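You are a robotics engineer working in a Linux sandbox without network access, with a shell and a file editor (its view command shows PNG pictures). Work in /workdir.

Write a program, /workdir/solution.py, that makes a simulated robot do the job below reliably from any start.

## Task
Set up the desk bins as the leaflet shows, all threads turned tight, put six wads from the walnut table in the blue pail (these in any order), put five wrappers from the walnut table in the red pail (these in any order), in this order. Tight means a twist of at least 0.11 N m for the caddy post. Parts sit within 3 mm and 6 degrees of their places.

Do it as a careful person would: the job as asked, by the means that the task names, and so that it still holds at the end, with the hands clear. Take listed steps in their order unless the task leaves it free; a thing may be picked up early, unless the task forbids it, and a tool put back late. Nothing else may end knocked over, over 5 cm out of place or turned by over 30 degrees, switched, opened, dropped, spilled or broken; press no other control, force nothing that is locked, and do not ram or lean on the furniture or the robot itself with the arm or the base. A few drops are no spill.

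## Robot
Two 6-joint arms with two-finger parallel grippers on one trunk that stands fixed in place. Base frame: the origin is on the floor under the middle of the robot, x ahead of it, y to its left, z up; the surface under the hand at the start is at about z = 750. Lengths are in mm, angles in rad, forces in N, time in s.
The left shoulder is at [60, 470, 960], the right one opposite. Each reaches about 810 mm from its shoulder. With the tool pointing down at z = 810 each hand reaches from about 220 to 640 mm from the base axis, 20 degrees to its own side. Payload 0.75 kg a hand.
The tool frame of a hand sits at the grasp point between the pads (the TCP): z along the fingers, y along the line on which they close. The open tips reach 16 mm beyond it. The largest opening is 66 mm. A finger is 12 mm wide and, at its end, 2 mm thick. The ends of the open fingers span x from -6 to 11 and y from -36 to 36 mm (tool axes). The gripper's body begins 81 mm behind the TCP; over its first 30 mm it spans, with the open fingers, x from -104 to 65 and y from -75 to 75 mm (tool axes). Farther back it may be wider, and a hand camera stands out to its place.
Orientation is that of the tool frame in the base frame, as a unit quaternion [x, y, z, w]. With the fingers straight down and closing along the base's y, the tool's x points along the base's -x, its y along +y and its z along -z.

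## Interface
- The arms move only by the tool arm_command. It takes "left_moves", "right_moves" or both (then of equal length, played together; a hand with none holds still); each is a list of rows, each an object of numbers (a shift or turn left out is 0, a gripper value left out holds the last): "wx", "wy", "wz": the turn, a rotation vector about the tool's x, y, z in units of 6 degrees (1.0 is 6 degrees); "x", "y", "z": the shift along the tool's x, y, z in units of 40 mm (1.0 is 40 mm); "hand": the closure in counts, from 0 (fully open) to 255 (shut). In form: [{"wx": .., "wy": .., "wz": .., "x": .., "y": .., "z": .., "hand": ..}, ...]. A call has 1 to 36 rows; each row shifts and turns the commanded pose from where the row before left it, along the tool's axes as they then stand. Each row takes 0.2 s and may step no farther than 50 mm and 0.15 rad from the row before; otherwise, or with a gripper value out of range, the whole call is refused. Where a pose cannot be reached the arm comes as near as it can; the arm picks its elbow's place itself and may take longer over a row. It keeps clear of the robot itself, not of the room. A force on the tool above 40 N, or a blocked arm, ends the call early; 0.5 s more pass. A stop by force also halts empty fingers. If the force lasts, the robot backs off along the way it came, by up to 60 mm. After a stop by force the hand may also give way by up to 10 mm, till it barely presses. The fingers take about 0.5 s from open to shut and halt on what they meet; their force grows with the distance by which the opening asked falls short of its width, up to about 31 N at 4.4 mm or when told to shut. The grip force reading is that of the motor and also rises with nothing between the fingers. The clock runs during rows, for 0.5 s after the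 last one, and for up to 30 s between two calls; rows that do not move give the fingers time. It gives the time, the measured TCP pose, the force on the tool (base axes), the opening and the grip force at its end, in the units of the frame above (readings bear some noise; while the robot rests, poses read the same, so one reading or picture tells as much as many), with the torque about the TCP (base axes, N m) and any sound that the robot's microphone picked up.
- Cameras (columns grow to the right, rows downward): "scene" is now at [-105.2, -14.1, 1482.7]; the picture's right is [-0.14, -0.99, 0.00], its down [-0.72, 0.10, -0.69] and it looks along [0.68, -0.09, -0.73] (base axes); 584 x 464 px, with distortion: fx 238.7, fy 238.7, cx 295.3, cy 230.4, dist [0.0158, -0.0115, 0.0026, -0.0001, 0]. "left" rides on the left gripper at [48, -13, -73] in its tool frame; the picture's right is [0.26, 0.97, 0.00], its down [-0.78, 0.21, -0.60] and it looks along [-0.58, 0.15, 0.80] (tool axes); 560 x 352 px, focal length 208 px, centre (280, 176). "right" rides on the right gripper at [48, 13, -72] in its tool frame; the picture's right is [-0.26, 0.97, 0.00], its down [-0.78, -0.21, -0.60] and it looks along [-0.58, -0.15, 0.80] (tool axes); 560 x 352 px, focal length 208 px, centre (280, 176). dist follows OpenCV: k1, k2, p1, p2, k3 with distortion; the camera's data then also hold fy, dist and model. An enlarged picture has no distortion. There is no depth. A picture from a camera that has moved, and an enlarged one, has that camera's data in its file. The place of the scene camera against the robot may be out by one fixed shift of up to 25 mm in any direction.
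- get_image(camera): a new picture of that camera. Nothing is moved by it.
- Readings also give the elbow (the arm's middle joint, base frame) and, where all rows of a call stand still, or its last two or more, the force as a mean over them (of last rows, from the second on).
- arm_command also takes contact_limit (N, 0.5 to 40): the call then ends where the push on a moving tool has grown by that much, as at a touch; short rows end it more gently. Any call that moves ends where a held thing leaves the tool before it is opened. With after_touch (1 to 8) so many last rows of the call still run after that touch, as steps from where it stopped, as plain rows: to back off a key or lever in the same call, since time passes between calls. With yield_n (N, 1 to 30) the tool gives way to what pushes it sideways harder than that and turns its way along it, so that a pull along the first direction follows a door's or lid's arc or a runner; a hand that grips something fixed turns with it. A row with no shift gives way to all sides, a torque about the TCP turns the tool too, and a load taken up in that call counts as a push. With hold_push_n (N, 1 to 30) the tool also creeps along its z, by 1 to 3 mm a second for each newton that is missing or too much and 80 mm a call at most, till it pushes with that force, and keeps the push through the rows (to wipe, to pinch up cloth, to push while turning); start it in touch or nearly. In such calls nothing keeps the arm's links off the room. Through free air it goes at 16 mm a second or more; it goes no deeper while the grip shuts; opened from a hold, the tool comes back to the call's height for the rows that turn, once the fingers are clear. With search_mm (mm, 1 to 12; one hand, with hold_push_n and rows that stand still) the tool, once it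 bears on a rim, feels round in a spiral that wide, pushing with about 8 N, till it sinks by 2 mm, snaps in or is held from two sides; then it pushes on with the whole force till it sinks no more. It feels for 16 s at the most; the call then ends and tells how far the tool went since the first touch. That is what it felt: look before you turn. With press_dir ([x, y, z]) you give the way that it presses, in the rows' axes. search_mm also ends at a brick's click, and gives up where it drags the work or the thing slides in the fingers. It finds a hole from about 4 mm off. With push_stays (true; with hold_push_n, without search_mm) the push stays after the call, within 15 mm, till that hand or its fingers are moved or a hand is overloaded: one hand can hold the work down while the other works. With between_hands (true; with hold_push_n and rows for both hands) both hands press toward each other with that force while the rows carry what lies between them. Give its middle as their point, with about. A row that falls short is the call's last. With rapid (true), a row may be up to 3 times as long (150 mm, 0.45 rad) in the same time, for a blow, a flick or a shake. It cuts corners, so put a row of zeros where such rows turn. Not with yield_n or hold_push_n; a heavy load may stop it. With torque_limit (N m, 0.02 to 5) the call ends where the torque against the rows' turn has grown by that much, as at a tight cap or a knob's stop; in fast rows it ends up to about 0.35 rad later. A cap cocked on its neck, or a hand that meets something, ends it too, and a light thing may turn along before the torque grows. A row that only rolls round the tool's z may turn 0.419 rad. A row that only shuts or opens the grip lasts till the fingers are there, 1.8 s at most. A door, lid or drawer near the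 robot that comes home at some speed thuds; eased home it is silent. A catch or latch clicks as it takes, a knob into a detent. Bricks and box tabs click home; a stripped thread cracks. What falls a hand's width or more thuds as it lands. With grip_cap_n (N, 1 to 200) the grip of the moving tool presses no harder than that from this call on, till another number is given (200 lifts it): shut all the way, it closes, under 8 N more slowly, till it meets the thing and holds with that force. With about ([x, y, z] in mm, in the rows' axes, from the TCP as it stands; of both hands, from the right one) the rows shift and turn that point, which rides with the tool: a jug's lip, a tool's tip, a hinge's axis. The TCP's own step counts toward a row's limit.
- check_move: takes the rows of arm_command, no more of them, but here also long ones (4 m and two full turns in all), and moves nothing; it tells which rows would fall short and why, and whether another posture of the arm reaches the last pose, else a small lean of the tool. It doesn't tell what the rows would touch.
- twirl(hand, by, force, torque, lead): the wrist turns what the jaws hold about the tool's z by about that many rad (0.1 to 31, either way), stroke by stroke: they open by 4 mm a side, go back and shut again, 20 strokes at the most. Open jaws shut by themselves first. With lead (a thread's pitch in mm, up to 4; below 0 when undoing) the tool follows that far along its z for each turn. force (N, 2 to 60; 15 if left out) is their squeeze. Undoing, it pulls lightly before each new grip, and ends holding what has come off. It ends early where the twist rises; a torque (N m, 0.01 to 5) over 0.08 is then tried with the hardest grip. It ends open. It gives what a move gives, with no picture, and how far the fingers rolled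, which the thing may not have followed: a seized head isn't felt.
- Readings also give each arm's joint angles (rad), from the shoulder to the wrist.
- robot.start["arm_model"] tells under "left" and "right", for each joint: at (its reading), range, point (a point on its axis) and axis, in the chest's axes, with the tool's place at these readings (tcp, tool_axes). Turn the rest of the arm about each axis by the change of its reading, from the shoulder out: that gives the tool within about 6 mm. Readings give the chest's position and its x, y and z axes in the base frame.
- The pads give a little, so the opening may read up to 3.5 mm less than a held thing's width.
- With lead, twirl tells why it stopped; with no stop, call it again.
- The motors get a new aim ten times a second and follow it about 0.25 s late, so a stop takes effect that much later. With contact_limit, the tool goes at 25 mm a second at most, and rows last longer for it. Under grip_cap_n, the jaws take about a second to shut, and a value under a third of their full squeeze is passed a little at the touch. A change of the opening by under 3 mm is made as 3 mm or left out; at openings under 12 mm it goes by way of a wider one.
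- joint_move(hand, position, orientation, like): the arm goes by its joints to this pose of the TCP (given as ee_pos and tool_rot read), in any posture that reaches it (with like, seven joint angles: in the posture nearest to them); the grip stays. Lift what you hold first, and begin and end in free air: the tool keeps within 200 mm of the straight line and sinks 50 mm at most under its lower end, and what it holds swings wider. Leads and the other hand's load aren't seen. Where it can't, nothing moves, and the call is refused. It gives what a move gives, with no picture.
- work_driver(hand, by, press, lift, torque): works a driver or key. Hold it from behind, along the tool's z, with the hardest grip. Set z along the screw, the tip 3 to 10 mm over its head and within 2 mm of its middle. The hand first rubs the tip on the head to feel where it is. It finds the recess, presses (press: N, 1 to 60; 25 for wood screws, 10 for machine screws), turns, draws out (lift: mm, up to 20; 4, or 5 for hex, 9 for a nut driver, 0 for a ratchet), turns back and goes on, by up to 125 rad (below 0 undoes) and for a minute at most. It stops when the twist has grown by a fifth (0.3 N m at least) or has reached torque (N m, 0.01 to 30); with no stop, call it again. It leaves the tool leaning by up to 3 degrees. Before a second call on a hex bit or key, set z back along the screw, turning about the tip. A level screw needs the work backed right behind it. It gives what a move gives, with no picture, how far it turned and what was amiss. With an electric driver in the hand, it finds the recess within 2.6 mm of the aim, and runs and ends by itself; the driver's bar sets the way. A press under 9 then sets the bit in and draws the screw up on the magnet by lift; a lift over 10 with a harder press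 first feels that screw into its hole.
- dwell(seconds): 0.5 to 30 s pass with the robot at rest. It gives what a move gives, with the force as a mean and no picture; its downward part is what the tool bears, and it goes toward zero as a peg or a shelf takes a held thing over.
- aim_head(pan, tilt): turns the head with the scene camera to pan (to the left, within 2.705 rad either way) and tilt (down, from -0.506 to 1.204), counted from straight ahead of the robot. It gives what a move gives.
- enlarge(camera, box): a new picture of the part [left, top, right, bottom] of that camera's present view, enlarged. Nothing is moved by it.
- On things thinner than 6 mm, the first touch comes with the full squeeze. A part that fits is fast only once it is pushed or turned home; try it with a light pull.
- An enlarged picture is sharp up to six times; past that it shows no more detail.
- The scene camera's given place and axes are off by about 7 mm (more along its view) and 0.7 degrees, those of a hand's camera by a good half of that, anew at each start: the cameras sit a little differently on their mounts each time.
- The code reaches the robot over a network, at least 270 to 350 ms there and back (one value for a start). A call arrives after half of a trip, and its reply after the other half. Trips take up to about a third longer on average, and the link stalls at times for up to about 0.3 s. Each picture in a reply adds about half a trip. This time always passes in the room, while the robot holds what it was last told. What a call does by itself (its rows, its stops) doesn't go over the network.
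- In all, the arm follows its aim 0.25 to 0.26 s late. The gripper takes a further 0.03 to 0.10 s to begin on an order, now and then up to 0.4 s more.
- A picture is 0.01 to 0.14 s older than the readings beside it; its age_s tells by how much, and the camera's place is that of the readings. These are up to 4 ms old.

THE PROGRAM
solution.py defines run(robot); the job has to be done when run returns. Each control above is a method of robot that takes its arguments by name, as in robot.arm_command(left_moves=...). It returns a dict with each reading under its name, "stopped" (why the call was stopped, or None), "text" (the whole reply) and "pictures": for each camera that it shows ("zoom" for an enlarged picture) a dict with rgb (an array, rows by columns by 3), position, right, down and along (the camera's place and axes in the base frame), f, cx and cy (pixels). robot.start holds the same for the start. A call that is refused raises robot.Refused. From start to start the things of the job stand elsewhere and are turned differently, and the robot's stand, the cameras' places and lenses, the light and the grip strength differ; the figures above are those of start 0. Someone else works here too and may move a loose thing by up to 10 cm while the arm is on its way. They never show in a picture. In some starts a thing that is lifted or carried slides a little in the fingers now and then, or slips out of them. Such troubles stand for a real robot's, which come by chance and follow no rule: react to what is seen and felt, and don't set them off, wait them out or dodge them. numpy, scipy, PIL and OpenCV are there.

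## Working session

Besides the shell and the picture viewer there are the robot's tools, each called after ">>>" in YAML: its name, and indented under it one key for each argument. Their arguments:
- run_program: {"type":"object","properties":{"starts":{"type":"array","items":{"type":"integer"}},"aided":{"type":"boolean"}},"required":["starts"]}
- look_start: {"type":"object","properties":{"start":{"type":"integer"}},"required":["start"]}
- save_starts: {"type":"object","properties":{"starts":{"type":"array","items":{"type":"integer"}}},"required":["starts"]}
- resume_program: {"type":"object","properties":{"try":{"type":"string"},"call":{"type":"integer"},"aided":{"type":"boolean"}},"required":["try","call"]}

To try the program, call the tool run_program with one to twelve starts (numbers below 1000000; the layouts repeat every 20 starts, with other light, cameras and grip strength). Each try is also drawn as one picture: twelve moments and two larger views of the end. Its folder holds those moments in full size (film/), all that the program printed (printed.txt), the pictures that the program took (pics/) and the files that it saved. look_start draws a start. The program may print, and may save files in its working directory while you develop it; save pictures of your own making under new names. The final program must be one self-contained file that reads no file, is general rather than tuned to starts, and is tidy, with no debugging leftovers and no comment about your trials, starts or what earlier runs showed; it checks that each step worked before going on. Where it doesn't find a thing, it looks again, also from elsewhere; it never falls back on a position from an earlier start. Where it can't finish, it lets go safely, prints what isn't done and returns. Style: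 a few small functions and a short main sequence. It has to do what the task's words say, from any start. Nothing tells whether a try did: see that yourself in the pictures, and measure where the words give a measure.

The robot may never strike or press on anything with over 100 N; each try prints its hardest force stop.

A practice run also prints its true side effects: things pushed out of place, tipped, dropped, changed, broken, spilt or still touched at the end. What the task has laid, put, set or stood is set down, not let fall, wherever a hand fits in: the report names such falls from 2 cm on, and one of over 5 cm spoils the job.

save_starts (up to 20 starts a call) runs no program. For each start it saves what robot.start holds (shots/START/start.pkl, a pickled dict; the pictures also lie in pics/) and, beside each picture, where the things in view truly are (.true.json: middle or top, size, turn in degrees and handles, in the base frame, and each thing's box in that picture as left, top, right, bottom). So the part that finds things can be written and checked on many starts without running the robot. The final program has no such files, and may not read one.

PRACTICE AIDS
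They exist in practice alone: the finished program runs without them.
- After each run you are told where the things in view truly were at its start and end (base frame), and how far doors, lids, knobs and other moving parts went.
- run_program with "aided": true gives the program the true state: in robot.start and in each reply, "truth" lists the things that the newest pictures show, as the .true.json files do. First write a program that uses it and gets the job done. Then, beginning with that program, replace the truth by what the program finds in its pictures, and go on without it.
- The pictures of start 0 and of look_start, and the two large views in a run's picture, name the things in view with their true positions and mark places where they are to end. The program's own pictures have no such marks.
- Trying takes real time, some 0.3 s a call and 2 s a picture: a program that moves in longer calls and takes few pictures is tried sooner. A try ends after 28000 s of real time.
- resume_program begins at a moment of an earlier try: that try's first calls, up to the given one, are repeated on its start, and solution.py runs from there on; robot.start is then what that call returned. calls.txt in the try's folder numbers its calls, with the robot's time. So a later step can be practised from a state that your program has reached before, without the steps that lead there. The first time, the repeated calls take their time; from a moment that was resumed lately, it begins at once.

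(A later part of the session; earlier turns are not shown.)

```bash
cd /workdir && cat src/40_arm.py
```

```text
# ---------------------------------------------------------------- the arms

UPPER_ARM, FOREARM, HAND = 305.9, 300.0, 199.7
JOINT_AXES = (Z, Y, Y, Z, Y, Z)
LOWEST = np.array([-2.2, -1.2, 0.36, -2.4, 0.25, -3.04])
HIGHEST = np.array([2.2, 1.39, 2.6, 2.4, 2.10, 3.04])
DOWN = spin(Y, np.pi)
STICTION = np.array([0.16, 0.7, 0.4, 0.16, 0.22, 0.18]) * DEG  # how far each joint trails its command
STIFFNESS = np.array([61, 252, 240, 47, 135, 30]) * 1000  # N mm/rad
SWAY = np.outer([-2.2, 2, -1.8, 1.6, -1.4, 1.2, -1, 0.8, -0.6, 0.4, 0], STICTION * [1, 1, -1, 1, 1, 1])
ERROR_SPREAD = np.r_[np.array([0.7, 0.7, 0.9, 2.5, 2.5, 3.5]) * DEG,  # offsets of the joints
                     12, 12, 10, 0.5 * DEG, 0.5 * DEG,  # place of the shoulder
                     0.4, 0.4, 0.8, 0.2 * DEG, 0.2 * DEG, 0.2 * DEG]  # place of the camera
FINGER = np.array([(16, -3.5, 8, 0, 2), (-20, -14, 16, 3, 18), (-47, -26, 26, 5, 28), (-80, -26, 26, 5, 28)])  # z, xs, ys
HAND_BOXES = (((-20, 35), (-75, 75), (-115, -79)), ((35, 65), (-38, 38), (-105, -72)),
              ((-104, -20), (-38, 38), (-160, -105)), ((-38, 38), (-38, 38), (-200, -115)))


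def joint_frames(angles):
    """The frames of the six joints and of the tool, seen from the shoulder."""
    frames, pose = [], np.eye(4)
    for k, (axis, length) in enumerate(zip(JOINT_AXES, (0, UPPER_ARM, FOREARM, 0, 0, HAND))):
        frames.append(pose @ spin(axis, angles[..., k]))
        pose = frames[-1] @ slide(z=length)
    return frames + [pose]


def joint_angles(tool, least_bend=0.0):
    """The angles that give the tool this pose, seen from the shoulder; a stretched arm where it is too far."""
    x, y, z = np.moveaxis(tool[..., :3, 3] - HAND * tool[..., :3, 2], -1, 0)
    bend = np.arccos(np.clip((x * x + y * y + z * z - UPPER_ARM ** 2 - FOREARM ** 2) / (2 * UPPER_ARM * FOREARM), -1, 1))
    swing, bend = np.arctan2(y, x), np.maximum(bend, least_bend)
    lift = np.arctan2(np.hypot(x, y), z) - np.arctan2(FOREARM * np.sin(bend), UPPER_ARM + FOREARM * np.cos(bend))
    wrist = spin(Y, -lift - bend) @ spin(Z, -swing) @ tool
    return np.stack([swing, lift, bend, np.arctan2(wrist[..., 1, 2], wrist[..., 0, 2]),
                     np.arccos(np.clip(wrist[..., 2, 2], -1, 1)), np.arctan2(wrist[..., 2, 1], -wrist[..., 2, 0])], -1)


def droop(angles):
    """How far the arm's weight pulls each joint from its command."""
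    outreach = np.linalg.norm(joint_frames(angles)[-1][..., :2, 3], axis=-1)
    return (np.array([0, 0.1, 0.35, 0, 0, 0]) + np.multiply.outer(outreach, [0, 0.0019, 0, 0, 0, 0])) * DEG


def leeway(angles):
    """How far the joints are from the nearest end of their ranges."""
    return np.minimum(angles - LOWEST, HIGHEST - angles).min(-1)


def paced(aims, speed):
    """Joint angles along a path through the aims, for each row of at most so many mm."""
    aims = np.vstack([np.linspace(a, b, 2 + int(abs(b - a).max() / 0.02))[:-1] for a, b in zip(aims, aims[1:])] + [aims[-1]])
    poses = joint_frames(aims)[-1]
    steps = change_between(poses[:-1], poses[1:])
    spent = np.cumsum(np.maximum(np.linalg.norm(steps[:, :3], axis=1) / speed, np.linalg.norm(steps[:, 3:], axis=1) / 0.14))
    marks = np.linspace(0, spent[-1], 2 + int(spent[-1]))[1:]
    return np.stack([np.interp(marks, np.r_[0, spent], column) for column in aims.T], 1)


def finger_points(opening, side, depths=(16, 9, 2, -6, -14, -23, -34, -47, -63, -80)):
    sections = np.stack([np.interp(np.negative(depths), -FINGER[:, 0], column) for column in FINGER.T], 1)
    points = np.vstack([block(np.linspace(left, right, 3), (inner, outer), (z,)) for z, left, right, inner, outer in sections])
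    return (points + [0, opening / 2, 0]) * [1, side, 1]


def finger_edges(view, opening, pose):
    """The outline of the fingertips in the hand's camera; pose is that of the tool, taken about the camera."""
    lines = (((13.9, 13.7, -11), (8.85, 2.8, 14.2), 12), ((6.6, 0, 16), (-2, 0, 16), 6),
             ((-1.8, 0.07, 14.2), (-13.9, 3.4, -20), 12))
    for (start, end, count), side in itertools.product(lines, (1, -1)):
        points = (np.linspace(start, end, count) + [0, opening / 2, 0]) * [1, side, 1] - view.pose[:3, 3]
        along = unit(np.gradient(view.project(apply(pose, points)), axis=0))
        yield 'any', points, along @ [[0, 1], [-1, 0]]


def camera_pose(picture):
    return frame(picture['position'], np.stack([picture['right'], picture['down'], picture['along']], 1))


def zoom(robot, camera, wide, pixels, margin=8):
    """An enlarged picture that holds these pixels of the camera's wide view."""
    size = np.array(wide.rgb.shape[1::-1], float)
    pixels = np.clip(pixels + 0.5, 0, size)
    extent = size * np.clip(((np.ptp(pixels, axis=0) + 2 * margin) / size).max(), 0.07, 1)
    corner = np.clip((pixels.min(0) + pixels.max(0) - extent) / 2, 0, size - extent)
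    return robot.enlarge(camera=camera, box=[*map(float, corner), *map(float, corner + extent)])['pictures']['zoom']


class Arm:
    """Moves an arm to true poses, making up for its calibrated errors and for the friction in its joints."""

    def __init__(self, robot, side):
        self.robot, self.side, self.sign = robot, side, 1 if side == 'left' else -1
        self.shoulder = slide(60, 470 * self.sign, 960)
        self.error, self.sightings = np.zeros(len(ERROR_SPREAD)), []
        self.home = joint_angles(slide(220, 50 * self.sign, 120) @ DOWN)
        self.load, self.load_pose = None, None  # the part in the hand and its pose in the tool's frame
        self.snapped = False
        self.read(robot.start)
        self.aim, self.trim = self.angles - droop(self.angles), np.zeros(6)  # the command, and what it needs beyond the droop
        self.mount = self.given_mount = self.mount_in(robot.start['pictures'][side])
        self.wide, self.looks = View(robot.start['pictures'][side], self.mount), 1

    def read(self, reply):
        tool = frame(reply[f'{self.side}_ee_pos'], Rotation.from_quat(reply[f'{self.side}_tool_rot']).as_matrix())
        self.angles = joint_angles(inverse(self.shoulder) @ tool)
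        self.opening, self.force = reply[f'{self.side}_grip_width'], np.array(reply[f'{self.side}_contact_force'])
        self.twist = reply[f'{self.side}_wrist_torque'][Z]
        self.snapped |= 'snap' in str(reply.get('heard'))
        return reply

    def true_frames(self, angles, error=None):
        error = self.error if error is None else error
        base = nudged(self.shoulder, np.r_[error[6:11], 0])
        return [base @ pose for pose in joint_frames(angles + error[:6])]

    def angles_for(self, pose, least_bend=0.0):
        base = nudged(self.shoulder, np.r_[self.error[6:11], 0])
        return joint_angles(inverse(base) @ pose, least_bend) - self.error[:6]

    def bearing(self, pose):
        return np.arctan2(pose[..., 1, 3] - self.shoulder[1, 3], pose[..., 0, 3] - self.shoulder[0, 3])

    @property
    def pose(self):
        return self.true_frames(self.angles)[-1]

    def command(self, rows, **options):
        reply = self.read(self.robot.arm_command(**{f'{self.side}_moves': rows}, **options))
        if reply['stopped'] or 'out of reach' in reply['text']:
            self.aim = self.angles - droop(self.angles) + self.trim
        if self.load and 'left the tool' in str(reply['stopped']):
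            name, self.load = self.load.name, None
            self.back_out(min(self.opening + 16, 66))
            raise Trouble(f'the {name} has slipped out of the fingers')
        return reply

    def send(self, aims, **options):
        """Runs the command through these joint angles, one to a row; gives why it was stopped, or None."""
        poses = joint_frames(np.vstack([self.aim, aims]))[-1]
        steps = change_between(np.eye(4), inverse(poses[:-1]) @ poses[1:]) / np.repeat([40, 6 * DEG], 3)
        rows = [dict(zip(('x', 'y', 'z', 'wx', 'wy', 'wz'), map(float, step))) for step in steps]
        for first in range(0, len(rows), 36):
            reply = self.command(rows[first:first + 36], **options)
            if reply['stopped'] or 'out of reach' in reply['text']:
                return reply['stopped'] or 'out of reach'
        self.aim = aims[-1]
        return None

    def give(self, force):
        """How far the joints give under this force on the tool."""
        *joints, tool = self.true_frames(self.angles)
        levers = [np.cross(joint[:3, axis], tool[:3, 3] - joint[:3, 3]) for joint, axis in zip(joints, JOINT_AXES)]
        return np.array(levers) @ force / STIFFNESS

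    def weigh(self):
        """Takes the trim of the two joints that bear the arm from the force reading."""
        self.trim[1:3] = (self.aim + self.give(self.force) + droop(self.angles) - self.angles)[1:3]

    def follow(self, path, speed=40, push=0.0, **options):
        """Moves through a list of joint angles at so many mm a row; the command leads each joint by its friction."""
        path = np.vstack([self.angles, path])
        lead = self.trim - droop(path[1:]) + STICTION * np.tanh(np.diff(path, axis=0) / (0.1 * DEG)) - self.give([0, 0, push])
        aims = np.vstack([self.aim, np.stack([path[:-1] + lead, path[1:] + lead], 1).reshape(-1, 6)])
        return self.send(paced(aims, speed), **options)

    def line(self, start, end):
        """The joint angles along the straight line between two poses, or as near to it as the arm reaches."""
        change = change_between(start, end)
        count = 2 + int(max(np.linalg.norm(change[:3]) / 20, np.linalg.norm(change[3:]) / 0.15))
        return self.angles_for(np.array([nudged(start, change * share) for share in np.linspace(0, 1, count)]), LOWEST[2] - 0.06)

    def go(self, pose, speed=15, **options):
        return self.follow(self.line(self.pose, pose)[1:], speed, **options)

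    def settle(self, pose, tolerance=0.9, tries=3):
        """Corrects the command until the tool has come to this pose; a fading sway frees the joints from their friction."""
        goal = self.angles_for(pose, LOWEST[2] - 0.06)
        for _ in range(tries):
            off = change_between(self.pose, pose)
            miss = max(*abs(off[:3] / [1, 1, 2]), 100 * np.linalg.norm(off[3:]))
            aims = goal - droop(goal) + self.trim + SWAY
            if miss < tolerance or self.send(np.vstack([paced([self.aim, aims[0]], 40), aims[1:]])):
                break
            self.trim = self.trim + 0.7 * (goal - self.angles)

    def insist(self, pose):
        """Leads the command on by what the tool lacks of this pose on the level, as when friction holds its load back."""
        for _ in range(4):
            off = change_between(self.pose, pose) * [1, 1, 0, 0, 0, 1]
            if np.linalg.norm(off[:2]) > 2.5 or abs(off[5]) > 1.5 * DEG:
                self.send(paced([self.aim, self.aim + self.angles_for(nudged(self.pose, off)) - self.angles], 12))

    def roll(self, angle, step, **options):
        """Turns the last joint alone to this angle, by so much a row."""
        aims = np.linspace(self.aim, np.r_[self.aim[:5], angle], 2 + int(abs(angle - self.aim[5]) / step))
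        return self.send(np.vstack([aims[1:], aims[-1]]), **options)

    def relax(self):
        """Takes the command back to where the tool is, so that it presses on nothing; the last joint keeps its aim."""
        self.weigh()
        self.send(paced(np.array([self.aim, np.r_[(self.angles - droop(self.angles) + self.trim)[:5], self.aim[5]]]), 20))

    def grip(self, opening, **options):
        """Opens the fingers that far; 0 shuts them on what lies between."""
        if opening == 0 or abs(opening - self.opening) > 2:
            self.command([{'hand': float(np.interp(opening, (0, 19, 35, 50, 66), (255, 180, 120, 60, 0)))}], **options)
        return self.opening

    def back_out(self, opening):
        self.grip(opening)
        self.go(self.pose @ slide(z=-45))

    def rest_at(self, angles):
        """Ends a move with a joint move, after which the commanded pose is known again."""
        tool = self.shoulder @ joint_frames(angles)[-1]
        with contextlib.suppress(self.robot.Refused):
            self.read(self.robot.joint_move(hand=self.side, position=tool[:3, 3].tolist(),
                                            orientation=Rotation.from_matrix(tool[:3, :3]).as_quat().tolist()))
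            self.aim, self.trim = angles, np.zeros(6)

    def hide(self, view, whole_arm=False):
        """Marks where the fingers, or all of the arm, stand in a view."""
        for side in (1, -1):
            fingers = finger_points(self.opening - 1.6, side, (16, -20, -48)) * [1.1, 1.04, 1.03]
            view.cover(apply(self.pose, fingers), view.hidden)
        if whole_arm:
            frames = self.true_frames(self.angles)
            for pose, box in [(frames[-1], box) for box in HAND_BOXES] + [(frames[2], ((-42, 42), (-42, 42), (0, FOREARM + 40)))]:
                view.cover(apply(pose, block(*box)), view.hidden)
        return view

    def mount_in(self, picture):
        """The camera's pose in the tool's frame, by this picture and the last reading."""
        return inverse(self.shoulder @ joint_frames(self.angles)[-1]) @ camera_pose(picture)

    def look(self, points):
        """An enlarged view of these points from the hand's camera, whose pose gives the angles without the readings' noise."""
        picture = zoom(self.robot, self.side, self.wide, self.wide.project(apply(inverse(self.pose), points)))
        self.looks += 1
        self.given_mount = nudged(self.given_mount, change_between(self.given_mount, self.mount_in(picture)) / self.looks)
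        self.angles = joint_angles(inverse(self.shoulder) @ camera_pose(picture) @ inverse(self.given_mount))
        return self.hide(View(picture, self.pose @ nudged(self.mount, self.error[11:])))

    def find_fingers(self):
        """Finds where the camera sits on the hand, from its pictures of the fingertips."""
        sights = []
        for opening in (36, 50, 66):
            self.grip(opening)
            picture = zoom(self.robot, self.side, self.wide, self.wide.project(block((-15, 20), (-46, 46), (-5, 16))))
            sights.append((View(picture, self.given_mount), self.opening))
        self.mount = fit_mount(sights, self.given_mount)

    def calibrate(self):
        """Fits the arm's errors to all sightings: joint angles, a landmark's pose in the camera and its true pose."""
        angles, seen, true = map(np.array, zip(*self.sightings))

        def misses(scaled):
            error = scaled * ERROR_SPREAD
            off = change_between(true, self.true_frames(angles, error)[-1] @ nudged(self.mount, error[11:]) @ seen)
            return np.r_[(off / [0.6, 0.6, 0.8, 0.3 * DEG, 0.3 * DEG, 0.15 * DEG]).ravel(), scaled]

        self.error = least_squares(misses, self.error / ERROR_SPREAD, loss='soft_l1', f_scale=1.5).x * ERROR_SPREAD


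def fit_mount(sights, mount):
    guess = slide(*mount[:3, 3])
    shifts = block(*[np.arange(-11, 11.1)] * 3)
    scores = 0
    for view, opening in sights:
        for _, points, normals in finger_edges(view, opening, guess):
            pixels = view.project(apply(guess, points[::2]) + shifts[:, None])
            step = sample(view.rgb, pixels + 4 * normals[::2]) - sample(view.rgb, pixels - 4 * normals[::2])
            scores = scores + np.minimum(np.linalg.norm(step, axis=2), 25).sum(1)
    found, _ = fit(sights, slide(*shifts[scores.argmax()]) @ guess, np.repeat([3, 0.15 * DEG], 3), (1.5, 1, 0.6), finger_edges)
    return guess @ inverse(found) @ mount
```

View /tmp/m.png

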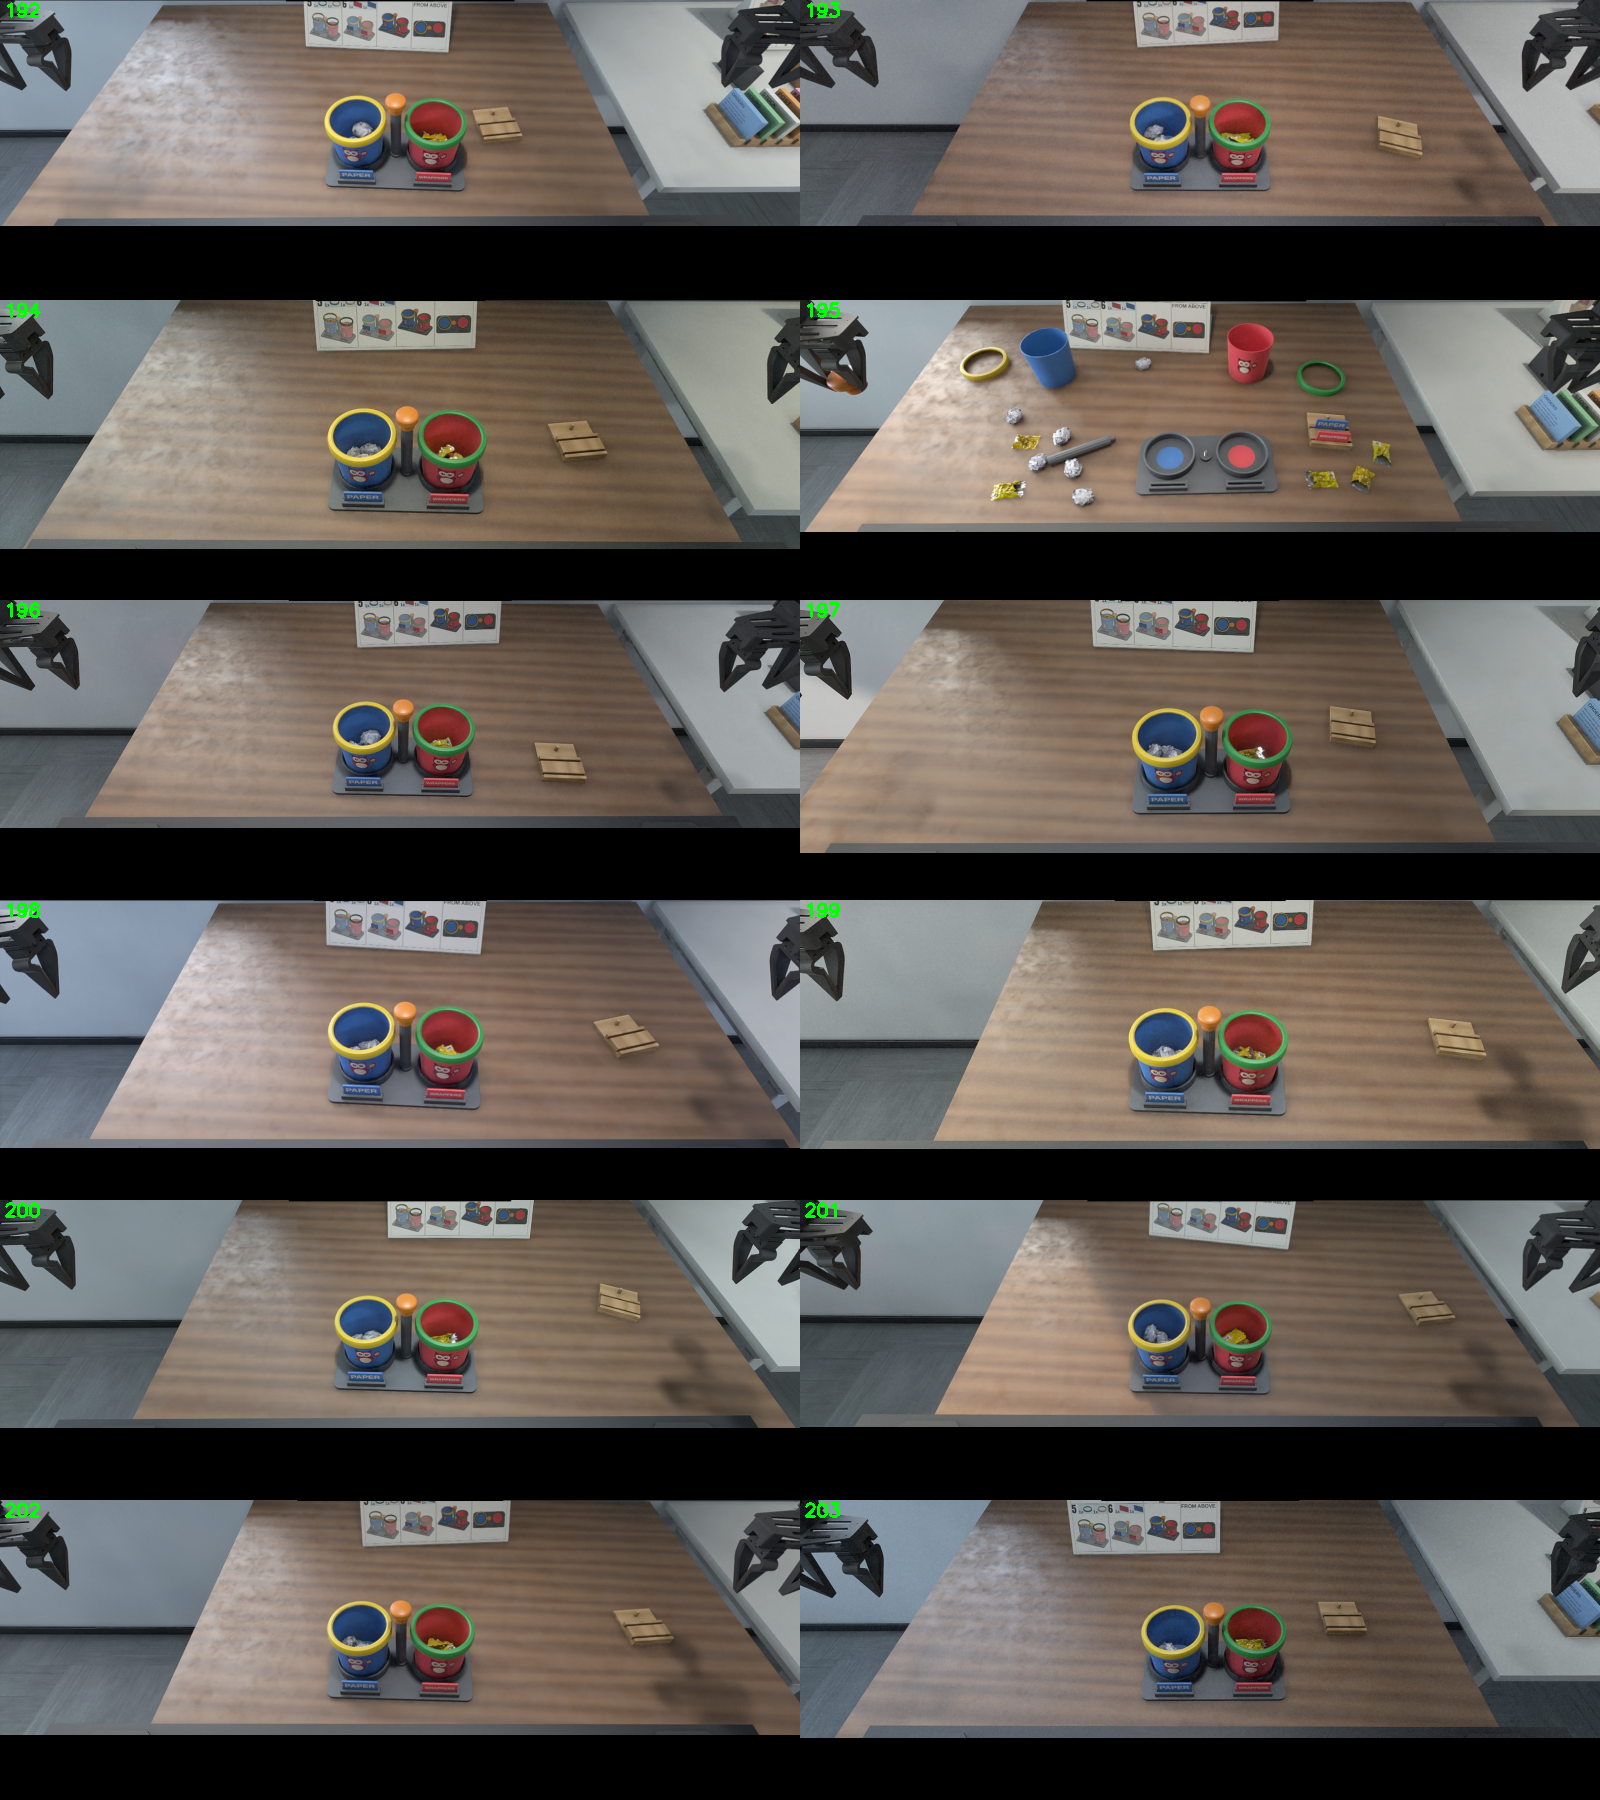

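```bash
cd /workdir && cat src/80_steps.py src/90_main.py
```

```text
# ---------------------------------------------------------------- the leaflet's steps

SEARCH = np.array([(0, 0), (0, 0), (-1.3, 0), (1.3, 0), (0, -1.5), (0, 1.5)])
STROKE, TIP, STUD = 2.85, 8 * DEG, 10.5
PAIL_IN_WELL = replace(GRIPS['pail'].upright(), widths=(0.3, 16))
TIGHT, AMPLY_TIGHT = 0.16, 0.24  # N m; both leave room for the error of the reading


def seat(bench, part):
    return bench.poses[CADDY] @ SEATS[part]


def any_way_round(place):
    return place @ spin(Z, ALL_ROUND[::2])


def height_above(arm, place):
    """How far the highest point of the load's foot is above its place."""
    off = change_between(place, arm.pose @ arm.load_pose)
    return off[Z] + arm.load.radius * np.hypot(*off[3:5])


def see_past_load(bench, arm, part):
    """A part's pose as both cameras show it past the loaded hand."""
    guess, shape = bench.poses[part], bench.shape(part)
    views = arm.look(apply(guess, shape.corners)), bench.look(apply(guess, shape.corners))
    for view in views:
        view.hidden |= cv2.dilate(view.silhouette(arm.load, arm.pose @ arm.load_pose), disc(7))
    pose, share = fit([(view, shape) for view in views], guess, ON_TABLE)
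    if share < 0.45:
        raise Trouble(f'the {part.name} is no longer where it was')
    return pose


def check_caddy(bench, arm):
    """Looks where the caddy is; gives how it has moved."""
    before = bench.poses[CADDY]
    bench.place_caddy(see_past_load(bench, arm, CADDY))
    return bench.poses[CADDY] @ inverse(before)


def clear_of_knob(bench, place):
    return slide(y=0.15 * (place - seat(bench, POST))[1, 3]) @ place


def lift_off(bench, arm, place, above):
    arm.go(holding(arm, place, above), 6)
    arm.go(holding(arm, clear_of_knob(bench, place), above + 10), 6)


def measure_up(bench, arm, place, above):
    """Brings the load over its place on the caddy and measures both; gives that place as it is now seen."""
    park(bench)
    travel(bench, arm, arm.angles_for(holding(arm, clear_of_knob(bench, place), above)))
    locate_load(bench, arm)
    if arm.load in RINGS and abs(arm.load_pose[Y, Z]) > 0.25:
        raise Trouble(f'the {arm.load.name} has tipped in the fingers')
    place = check_caddy(bench, arm) @ place
    for pail, ring in RING_OF.items():
        if arm.load is ring:  # a pail has play in its well
            place = slide(*(see_past_load(bench, arm, pail) - place)[:2, 3]) @ place
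    return place


def push_down(arm, place, above, force):
    """Lowers the load to so far above its place and then bears on it."""
    arm.go(holding(arm, place, above), 4)
    arm.follow([arm.angles_for(holding(arm, place, above))], 5, push=force)


def is_down(bench, arm, place, height):
    """Tells whether the load is over its place and less than so far above it; all but the post may swivel in the fingers."""
    if arm.load is not POST:
        locate_load(bench, arm, hidden_foot(arm.load))
    return height_above(arm, place) < height and distance(arm.pose @ arm.load_pose, place) < 6


def put_in(bench, arm, place, mouth):
    """Brings the load past the mouth of its seat, which is so far above its place; gives the place where it has gone in.

    Where it bears on the rim, the next try makes up for the miss that was seen; later ones also try round about.
    """
    lead = np.zeros(2)
    for shift in SEARCH[:4] if arm.load in RINGS else SEARCH:
        place = measure_up(bench, arm, place, mouth + 16)
        goal = slide(*shift + bench.vary(0.5, 2)) @ place
        aim = slide(*lead) @ goal
        arm.go(holding(arm, aim, mouth + 6))
        arm.settle(holding(arm, aim, mouth + 6))
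        push_down(arm, aim, mouth - 5.5, 2)
        if is_down(bench, arm, goal, mouth - 1.5):
            return goal
        lead = np.clip(lead + 0.7 * (goal - arm.pose @ arm.load_pose)[:2, 3], -3, 3)
        lift_off(bench, arm, aim, mouth + 6)
    raise Trouble(f'the {arm.load.name} does not go into its place')


def hook_in(bench, arm, place, mouth, offsets=(-3.3, 2.5)):
    """Puts the load's held end in first, as a tipped edge finds its way; then draws that end to its stop and levels the load.

    The offsets toward the held end are those at which it enters and to which it is drawn.
    """
    to_hand = unit(inverse(arm.load_pose)[:3, 3] * [1, 1, 0])
    tipped = nudged(slide(z=arm.load.radius * TIP), np.r_[0, 0, 0, TIP * np.cross([0, 0, 1], to_hand)])
    entry, drawn = slide(*offsets[0] * to_hand) @ tipped, slide(*offsets[1] * to_hand)
    place = put_in(bench, arm, place @ entry, mouth) @ inverse(entry)
    arm.go(holding(arm, place @ drawn @ tipped, mouth - 6), 3)
    arm.go(holding(arm, place @ drawn, mouth - 6), 3)
    return place


def snap_home(arm, tool):
    """Bears down from this pose ever harder; tells whether a snap was heard."""
    for force in (12, 18, 24, 30, 35):
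        if arm.snapped or arm.follow([arm.angles_for(tool)], 5, push=force):
            break
    arm.relax()
    return arm.snapped


def let_go(bench, arm):
    bench.mounted.add(arm.load)
    release(bench, arm, grips_of(arm.load).opening)


def check_seat(bench, part):
    """Takes the hands aside and looks whether a part has stayed in its seat."""
    look_round(bench)
    place = seat(bench, part)
    pose, share = fit([(bench.look(apply(place, part.corners)), bench.shape(part))], place, ON_TABLE)
    if share < 0.35 or distance(pose, place) > 7:
        bench.mounted.remove(part)
        raise Trouble(f'the {part.name} has not stayed in its seat')


def mount(bench, part, put):
    if part not in bench.mounted:
        put(bench, part)
    check_seat(bench, part)


def stand_in(bench, arm, places, mouth, enter=put_in):
    """Puts the load in its seat and lets go once it is seen to be down."""
    place = enter(bench, arm, best_place(bench, arm, places), mouth)
    push_down(arm, place, 1, 0)
    if not is_down(bench, arm, place, 9):
        lift_off(bench, arm, place, mouth + 8)
        raise Trouble(f'the {arm.load.name} does not go all the way down')
    let_go(bench, arm)


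def shift_grip(arm):
    arm.relax()
    arm.grip(36)
    arm.roll(-STROKE, 0.4)
    if arm.grip(0) < GRIPS['post'].widths[0]:
        arm.load = None
        arm.back_out(66)
        raise Trouble('the fingers have lost the post')


def tighten(arm, friction):
    """Turns on in small steps while it bears down, so that the caddy stays; gives the highest twist that has lasted."""
    arm.go(slide(z=-1) @ arm.pose, 4, push=8)
    twists, lasting = [0, 0, 0], 0
    while len(twists) < 23 and lasting < AMPLY_TIGHT:
        arm.roll(arm.aim[5] + 0.04, 0.04)
        twists.append(arm.twist - friction)
        lasting = max(lasting, np.mean(twists[-4:]))
    arm.relax()
    return lasting


def screw_tight(arm):
    """Turns the load clockwise, stroke by stroke, till the twist is well above that of the wrist's own friction."""
    friction = []
    for _ in range(20):
        arm.go(slide(z=-1) @ arm.pose, 4, push=4)  # lest the thread lift the caddy and take it along
        if not arm.roll(STROKE, 0.3, torque_limit=0.06):
            friction.append(arm.twist)
        else:
            if arm.angles[5] > STROKE - 1.3:
                shift_grip(arm)
            if tighten(arm, max(np.median(friction or 0.08), 0)) > TIGHT:
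                return
        if arm.angles[5] > STROKE - 0.5:
            shift_grip(arm)
    raise Trouble('the post does not come tight')


def arm_to_mount(bench, part):
    """The arm that holds the part, or is nearer to its seat, or to the part itself where that hardly differs."""
    return min(bench.arms, key=lambda arm: -1 if arm.load is part else distance(arm.shoulder, seat(bench, part))
               + 0.15 * distance(arm.shoulder, bench.poses.get(part, seat(bench, part))))


def start_thread(bench, arm):
    """Puts the post on its stud, brings the hand into line with it, and feels whether the first half turn goes freely."""
    places = seat(bench, POST) @ spin(Z, np.arange(0, 360, 5) * DEG)
    put_in(bench, arm, places[abs(arm.angles_for(holding(arm, places))[:, 5] + STROKE - 0.2).argmin()], STUD)
    start, swivel = arm.aim[5], spin(Y, -arm.load_pose[X, Z])
    arm.go(slide(z=-1) @ arm.pose @ swivel, 4, push=4)
    arm.load_pose = inverse(swivel) @ arm.load_pose
    if arm.roll(0, 0.3, torque_limit=0.08):
        arm.roll(start - 0.2, 0.3)
        arm.go(slide(z=20) @ arm.pose, 6)
        raise Trouble('the post jams on its stud')
    bench.mounted.add(POST)


def screw_post(bench):
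    arm, grips = bench.right, GRIPS['post'].upright()
    if POST not in bench.mounted:
        pick_for(bench, POST, grips, arm, any_way_round(seat(bench, POST)))
        start_thread(bench, arm)
    elif arm.load is not POST:
        choice = choose(bench, POST, grips, [arm])
        if not (choice and close_in(bench, arm, POST, grips, choice[1])):
            raise Trouble('the post cannot be taken again')
    screw_tight(arm)
    let_go(bench, arm)
    check_seat(bench, POST)


def snap_knob(bench, knob):
    arm, places = arm_to_mount(bench, knob), any_way_round(seat(bench, knob))
    pick_for(bench, knob, GRIPS['knob'], arm, places)
    arm.snapped = False
    place = put_in(bench, arm, best_place(bench, arm, places), 12)
    if not snap_home(arm, holding(arm, place)):
        lift_off(bench, arm, place, 15)
        raise Trouble('the knob does not snap home')
    let_go(bench, arm)


def sight_owl(bench, pail):
    """Measures a pail's pose with its yaw; an owl that does not show is taken to be on the far side."""
    view = bench.look(apply(bench.poses[pail], pail.corners))
    pose, share = fit([(view, bench.shape(pail))], bench.poses[pail], ON_TABLE)
    if share < 0.5:
        raise Trouble(f'the {pail.name} is no longer where it was')
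    owl = find_owl(view, pose)
    bench.poses[pail] = pose @ spin(Z, np.pi / 2 - yaw_of(pose)) if owl is None else owl
    return owl is not None


def stand_pail(bench, pail):
    arm, grips, places = arm_to_mount(bench, pail), GRIPS['pail'], any_way_round(seat(bench, pail))
    if pail in bench.poses and sight_owl(bench, pail) and choose(bench, pail, grips, [arm], places[:1]):
        places = places[:1]
    pick_for(bench, pail, grips, arm, places)
    stand_in(bench, arm, places, WELL_TOP - PLATE)


def face_front(bench, pail, slack):
    """Turns the pail in its well till its owl looks to the front."""
    for _ in range(8):
        park(bench)
        seen = sight_owl(bench, pail)
        turn = wrap(yaw_of(seat(bench, pail)) - yaw_of(bench.poses[pail])) if seen else 90 * DEG
        if abs(turn) < slack:
            return
        slack = 2.5 * DEG
        for share in (1, 0.5):
            if lead_to(bench, pail, PAIL_IN_WELL, bench.poses[pail] @ spin(Z, share * turn)):
                break
    raise Trouble(f"the {pail.name}'s owl does not come to the front")


def owls_to_front(bench, slack):
    for pail in PAILS:
        face_front(bench, pail, slack)


def lay_ring(bench, ring):
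    arm, places = arm_to_mount(bench, ring), any_way_round(seat(bench, ring))
    pick_for(bench, ring, GRIPS['ring'], arm, places)
    hook_in(bench, arm, best_place(bench, arm, places), 12, (0, -6))
    let_go(bench, arm)


def press_ring(bench, ring):
    """The open fingers go into the ring as a cone, so that they push it straight down."""
    arm = arm_to_mount(bench, ring)
    tools = seat(bench, ring) @ from_above(all_round(0, -3)[:12], UPRIGHT)
    angles = arm.angles_for(tools)
    gaps = bench.room(dict.fromkeys((ring, *PAILS))).clearance(arm, angles, 66, enough=15)
    tool = tools[np.argmax(gaps / 15 + np.minimum(leeway(angles), 0.3) - 0.05 * abs(angles[:, 5] - arm.angles[5]))]
    arm.grip(66)
    travel(bench, arm, arm.angles_for(tool @ slide(z=-45)))
    examine(bench, arm, ring)
    tool = bench.poses[ring] @ inverse(seat(bench, ring)) @ tool
    arm.snapped = False
    arm.go(tool, 6)
    snapped = snap_home(arm, tool)
    arm.grip(45)
    arm.go(tool @ slide(z=-50))
    if not snapped:
        raise Trouble(f'the {ring.name} does not snap home')


def slot_sign(bench, sign):
    """The right hand takes it from the rack; the left one puts the blue sign in, as only it has room there."""
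    arm, place = bench.left if sign is BLUE_SIGN else bench.right, seat(bench, sign) @ slide(y=-1.3)
    meeting = seat(bench, POST) @ slide(0, -70, 205)
    if arm.load is not sign:
        pick_for(bench, sign, GRIPS['sign'], bench.right, (meeting if arm is bench.left else place)[None])
    if arm.load is not sign:
        hand_over(bench, bench.right, arm, sign_grips(-1), meeting, place)
    stand_in(bench, arm, [place], SLOT_TOP - PLATE, hook_in)


# ---------------------------------------------------------------- the job

TRIES = 12
SETBACKS = (Trouble, LookupError, ValueError, cv2.error)  # the latter three where a thing or a picture is not as expected


def recover(bench):
    """Feels what the hands still hold, takes them aside and looks at the table anew.

    A part that has failed twice in the same grip is set down, to be taken afresh; so is a ring at once, as it tips in the fingers.
    """
    for arm in bench.arms:
        if arm.load and arm.grip(0) < grips_of(arm.load).widths[0]:
            arm.load = None
        if arm.load not in (None, CADDY, *bench.mounted):
            travel(bench, arm, arm.home)
    look_round(bench)
    for arm in bench.arms:
        if arm.load not in (None, CADDY, *bench.mounted) and not arm.load.sunk and (bench.failures % 3 == 2 or arm.load in RINGS):
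            put_aside(bench, arm)


def attempt(bench, step, *arguments):
    for bench.failures in range(TRIES):
        try:
            if bench.failures and bench.map:
                recover(bench)
            return step(bench, *arguments)
        except (*SETBACKS, bench.robot.Refused) as trouble:
            last = trouble
    raise Trouble(last)


def withdraw(bench):
    """Sets down what the hands still hold and takes them clear."""
    for bench.failures, arm in itertools.product(range(4), bench.arms):
        with contextlib.suppress(*SETBACKS, bench.robot.Refused):
            if arm.load is CADDY or arm.load in bench.mounted:
                release(bench, arm, grips_of(arm.load).opening)
            elif arm.load:
                put_aside(bench, arm)
    with contextlib.suppress(*SETBACKS, bench.robot.Refused):
        park(bench)


STEPS = (('find the things', get_ready),
         ('calibrate the arms', calibrate_arms, 4, 60),
         ('bring the caddy within reach', fetch_caddy, 1),
         ('calibrate the arms finely', calibrate_arms, 9, 40),
         ('screw the post tight', screw_post),
         ('set the caddy straight', fetch_caddy, 2),
         ('snap the knob on', mount, KNOB, snap_knob),
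         ('put the blue pail in', mount, BLUE_PAIL, stand_pail),
         ('put the red pail in', mount, RED_PAIL, stand_pail),
         ('turn the owls to the front', owls_to_front, 2.5 * DEG),
         ('lay the yellow ring on', mount, YELLOW_RING, lay_ring),
         ('snap the yellow ring home', press_ring, YELLOW_RING),
         ('lay the green ring on', mount, GREEN_RING, lay_ring),
         ('snap the green ring home', press_ring, GREEN_RING),
         ('check the owls', owls_to_front, 3.5 * DEG),
         ('put the red sign in', mount, RED_SIGN, slot_sign),
         ('put the blue sign in', mount, BLUE_SIGN, slot_sign),
         ('check the owls again', owls_to_front, 4 * DEG),
         *((f'put wad {k + 1} in the blue pail', bin_piece, 'wad', BLUE_PAIL) for k in range(6)),
         ('check for stray wads', bin_strays, 'wad', BLUE_PAIL),
         *((f'put wrapper {k + 1} in the red pail', bin_piece, 'wrapper', RED_PAIL) for k in range(5)),
         ('check for stray wrappers', bin_strays, 'wrapper', RED_PAIL),
         ('check the owls a last time', owls_to_front, 4 * DEG))


def run(robot):
    bench = Bench(robot)
    for number, (_, step, *arguments) in enumerate(STEPS):
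        try:
            attempt(bench, step, *arguments)
        except Trouble as trouble:
            print(f'Stopped, as {trouble}. Not done:', '; '.join(name for name, *_ in STEPS[number:]))
            break
    withdraw(bench)
```

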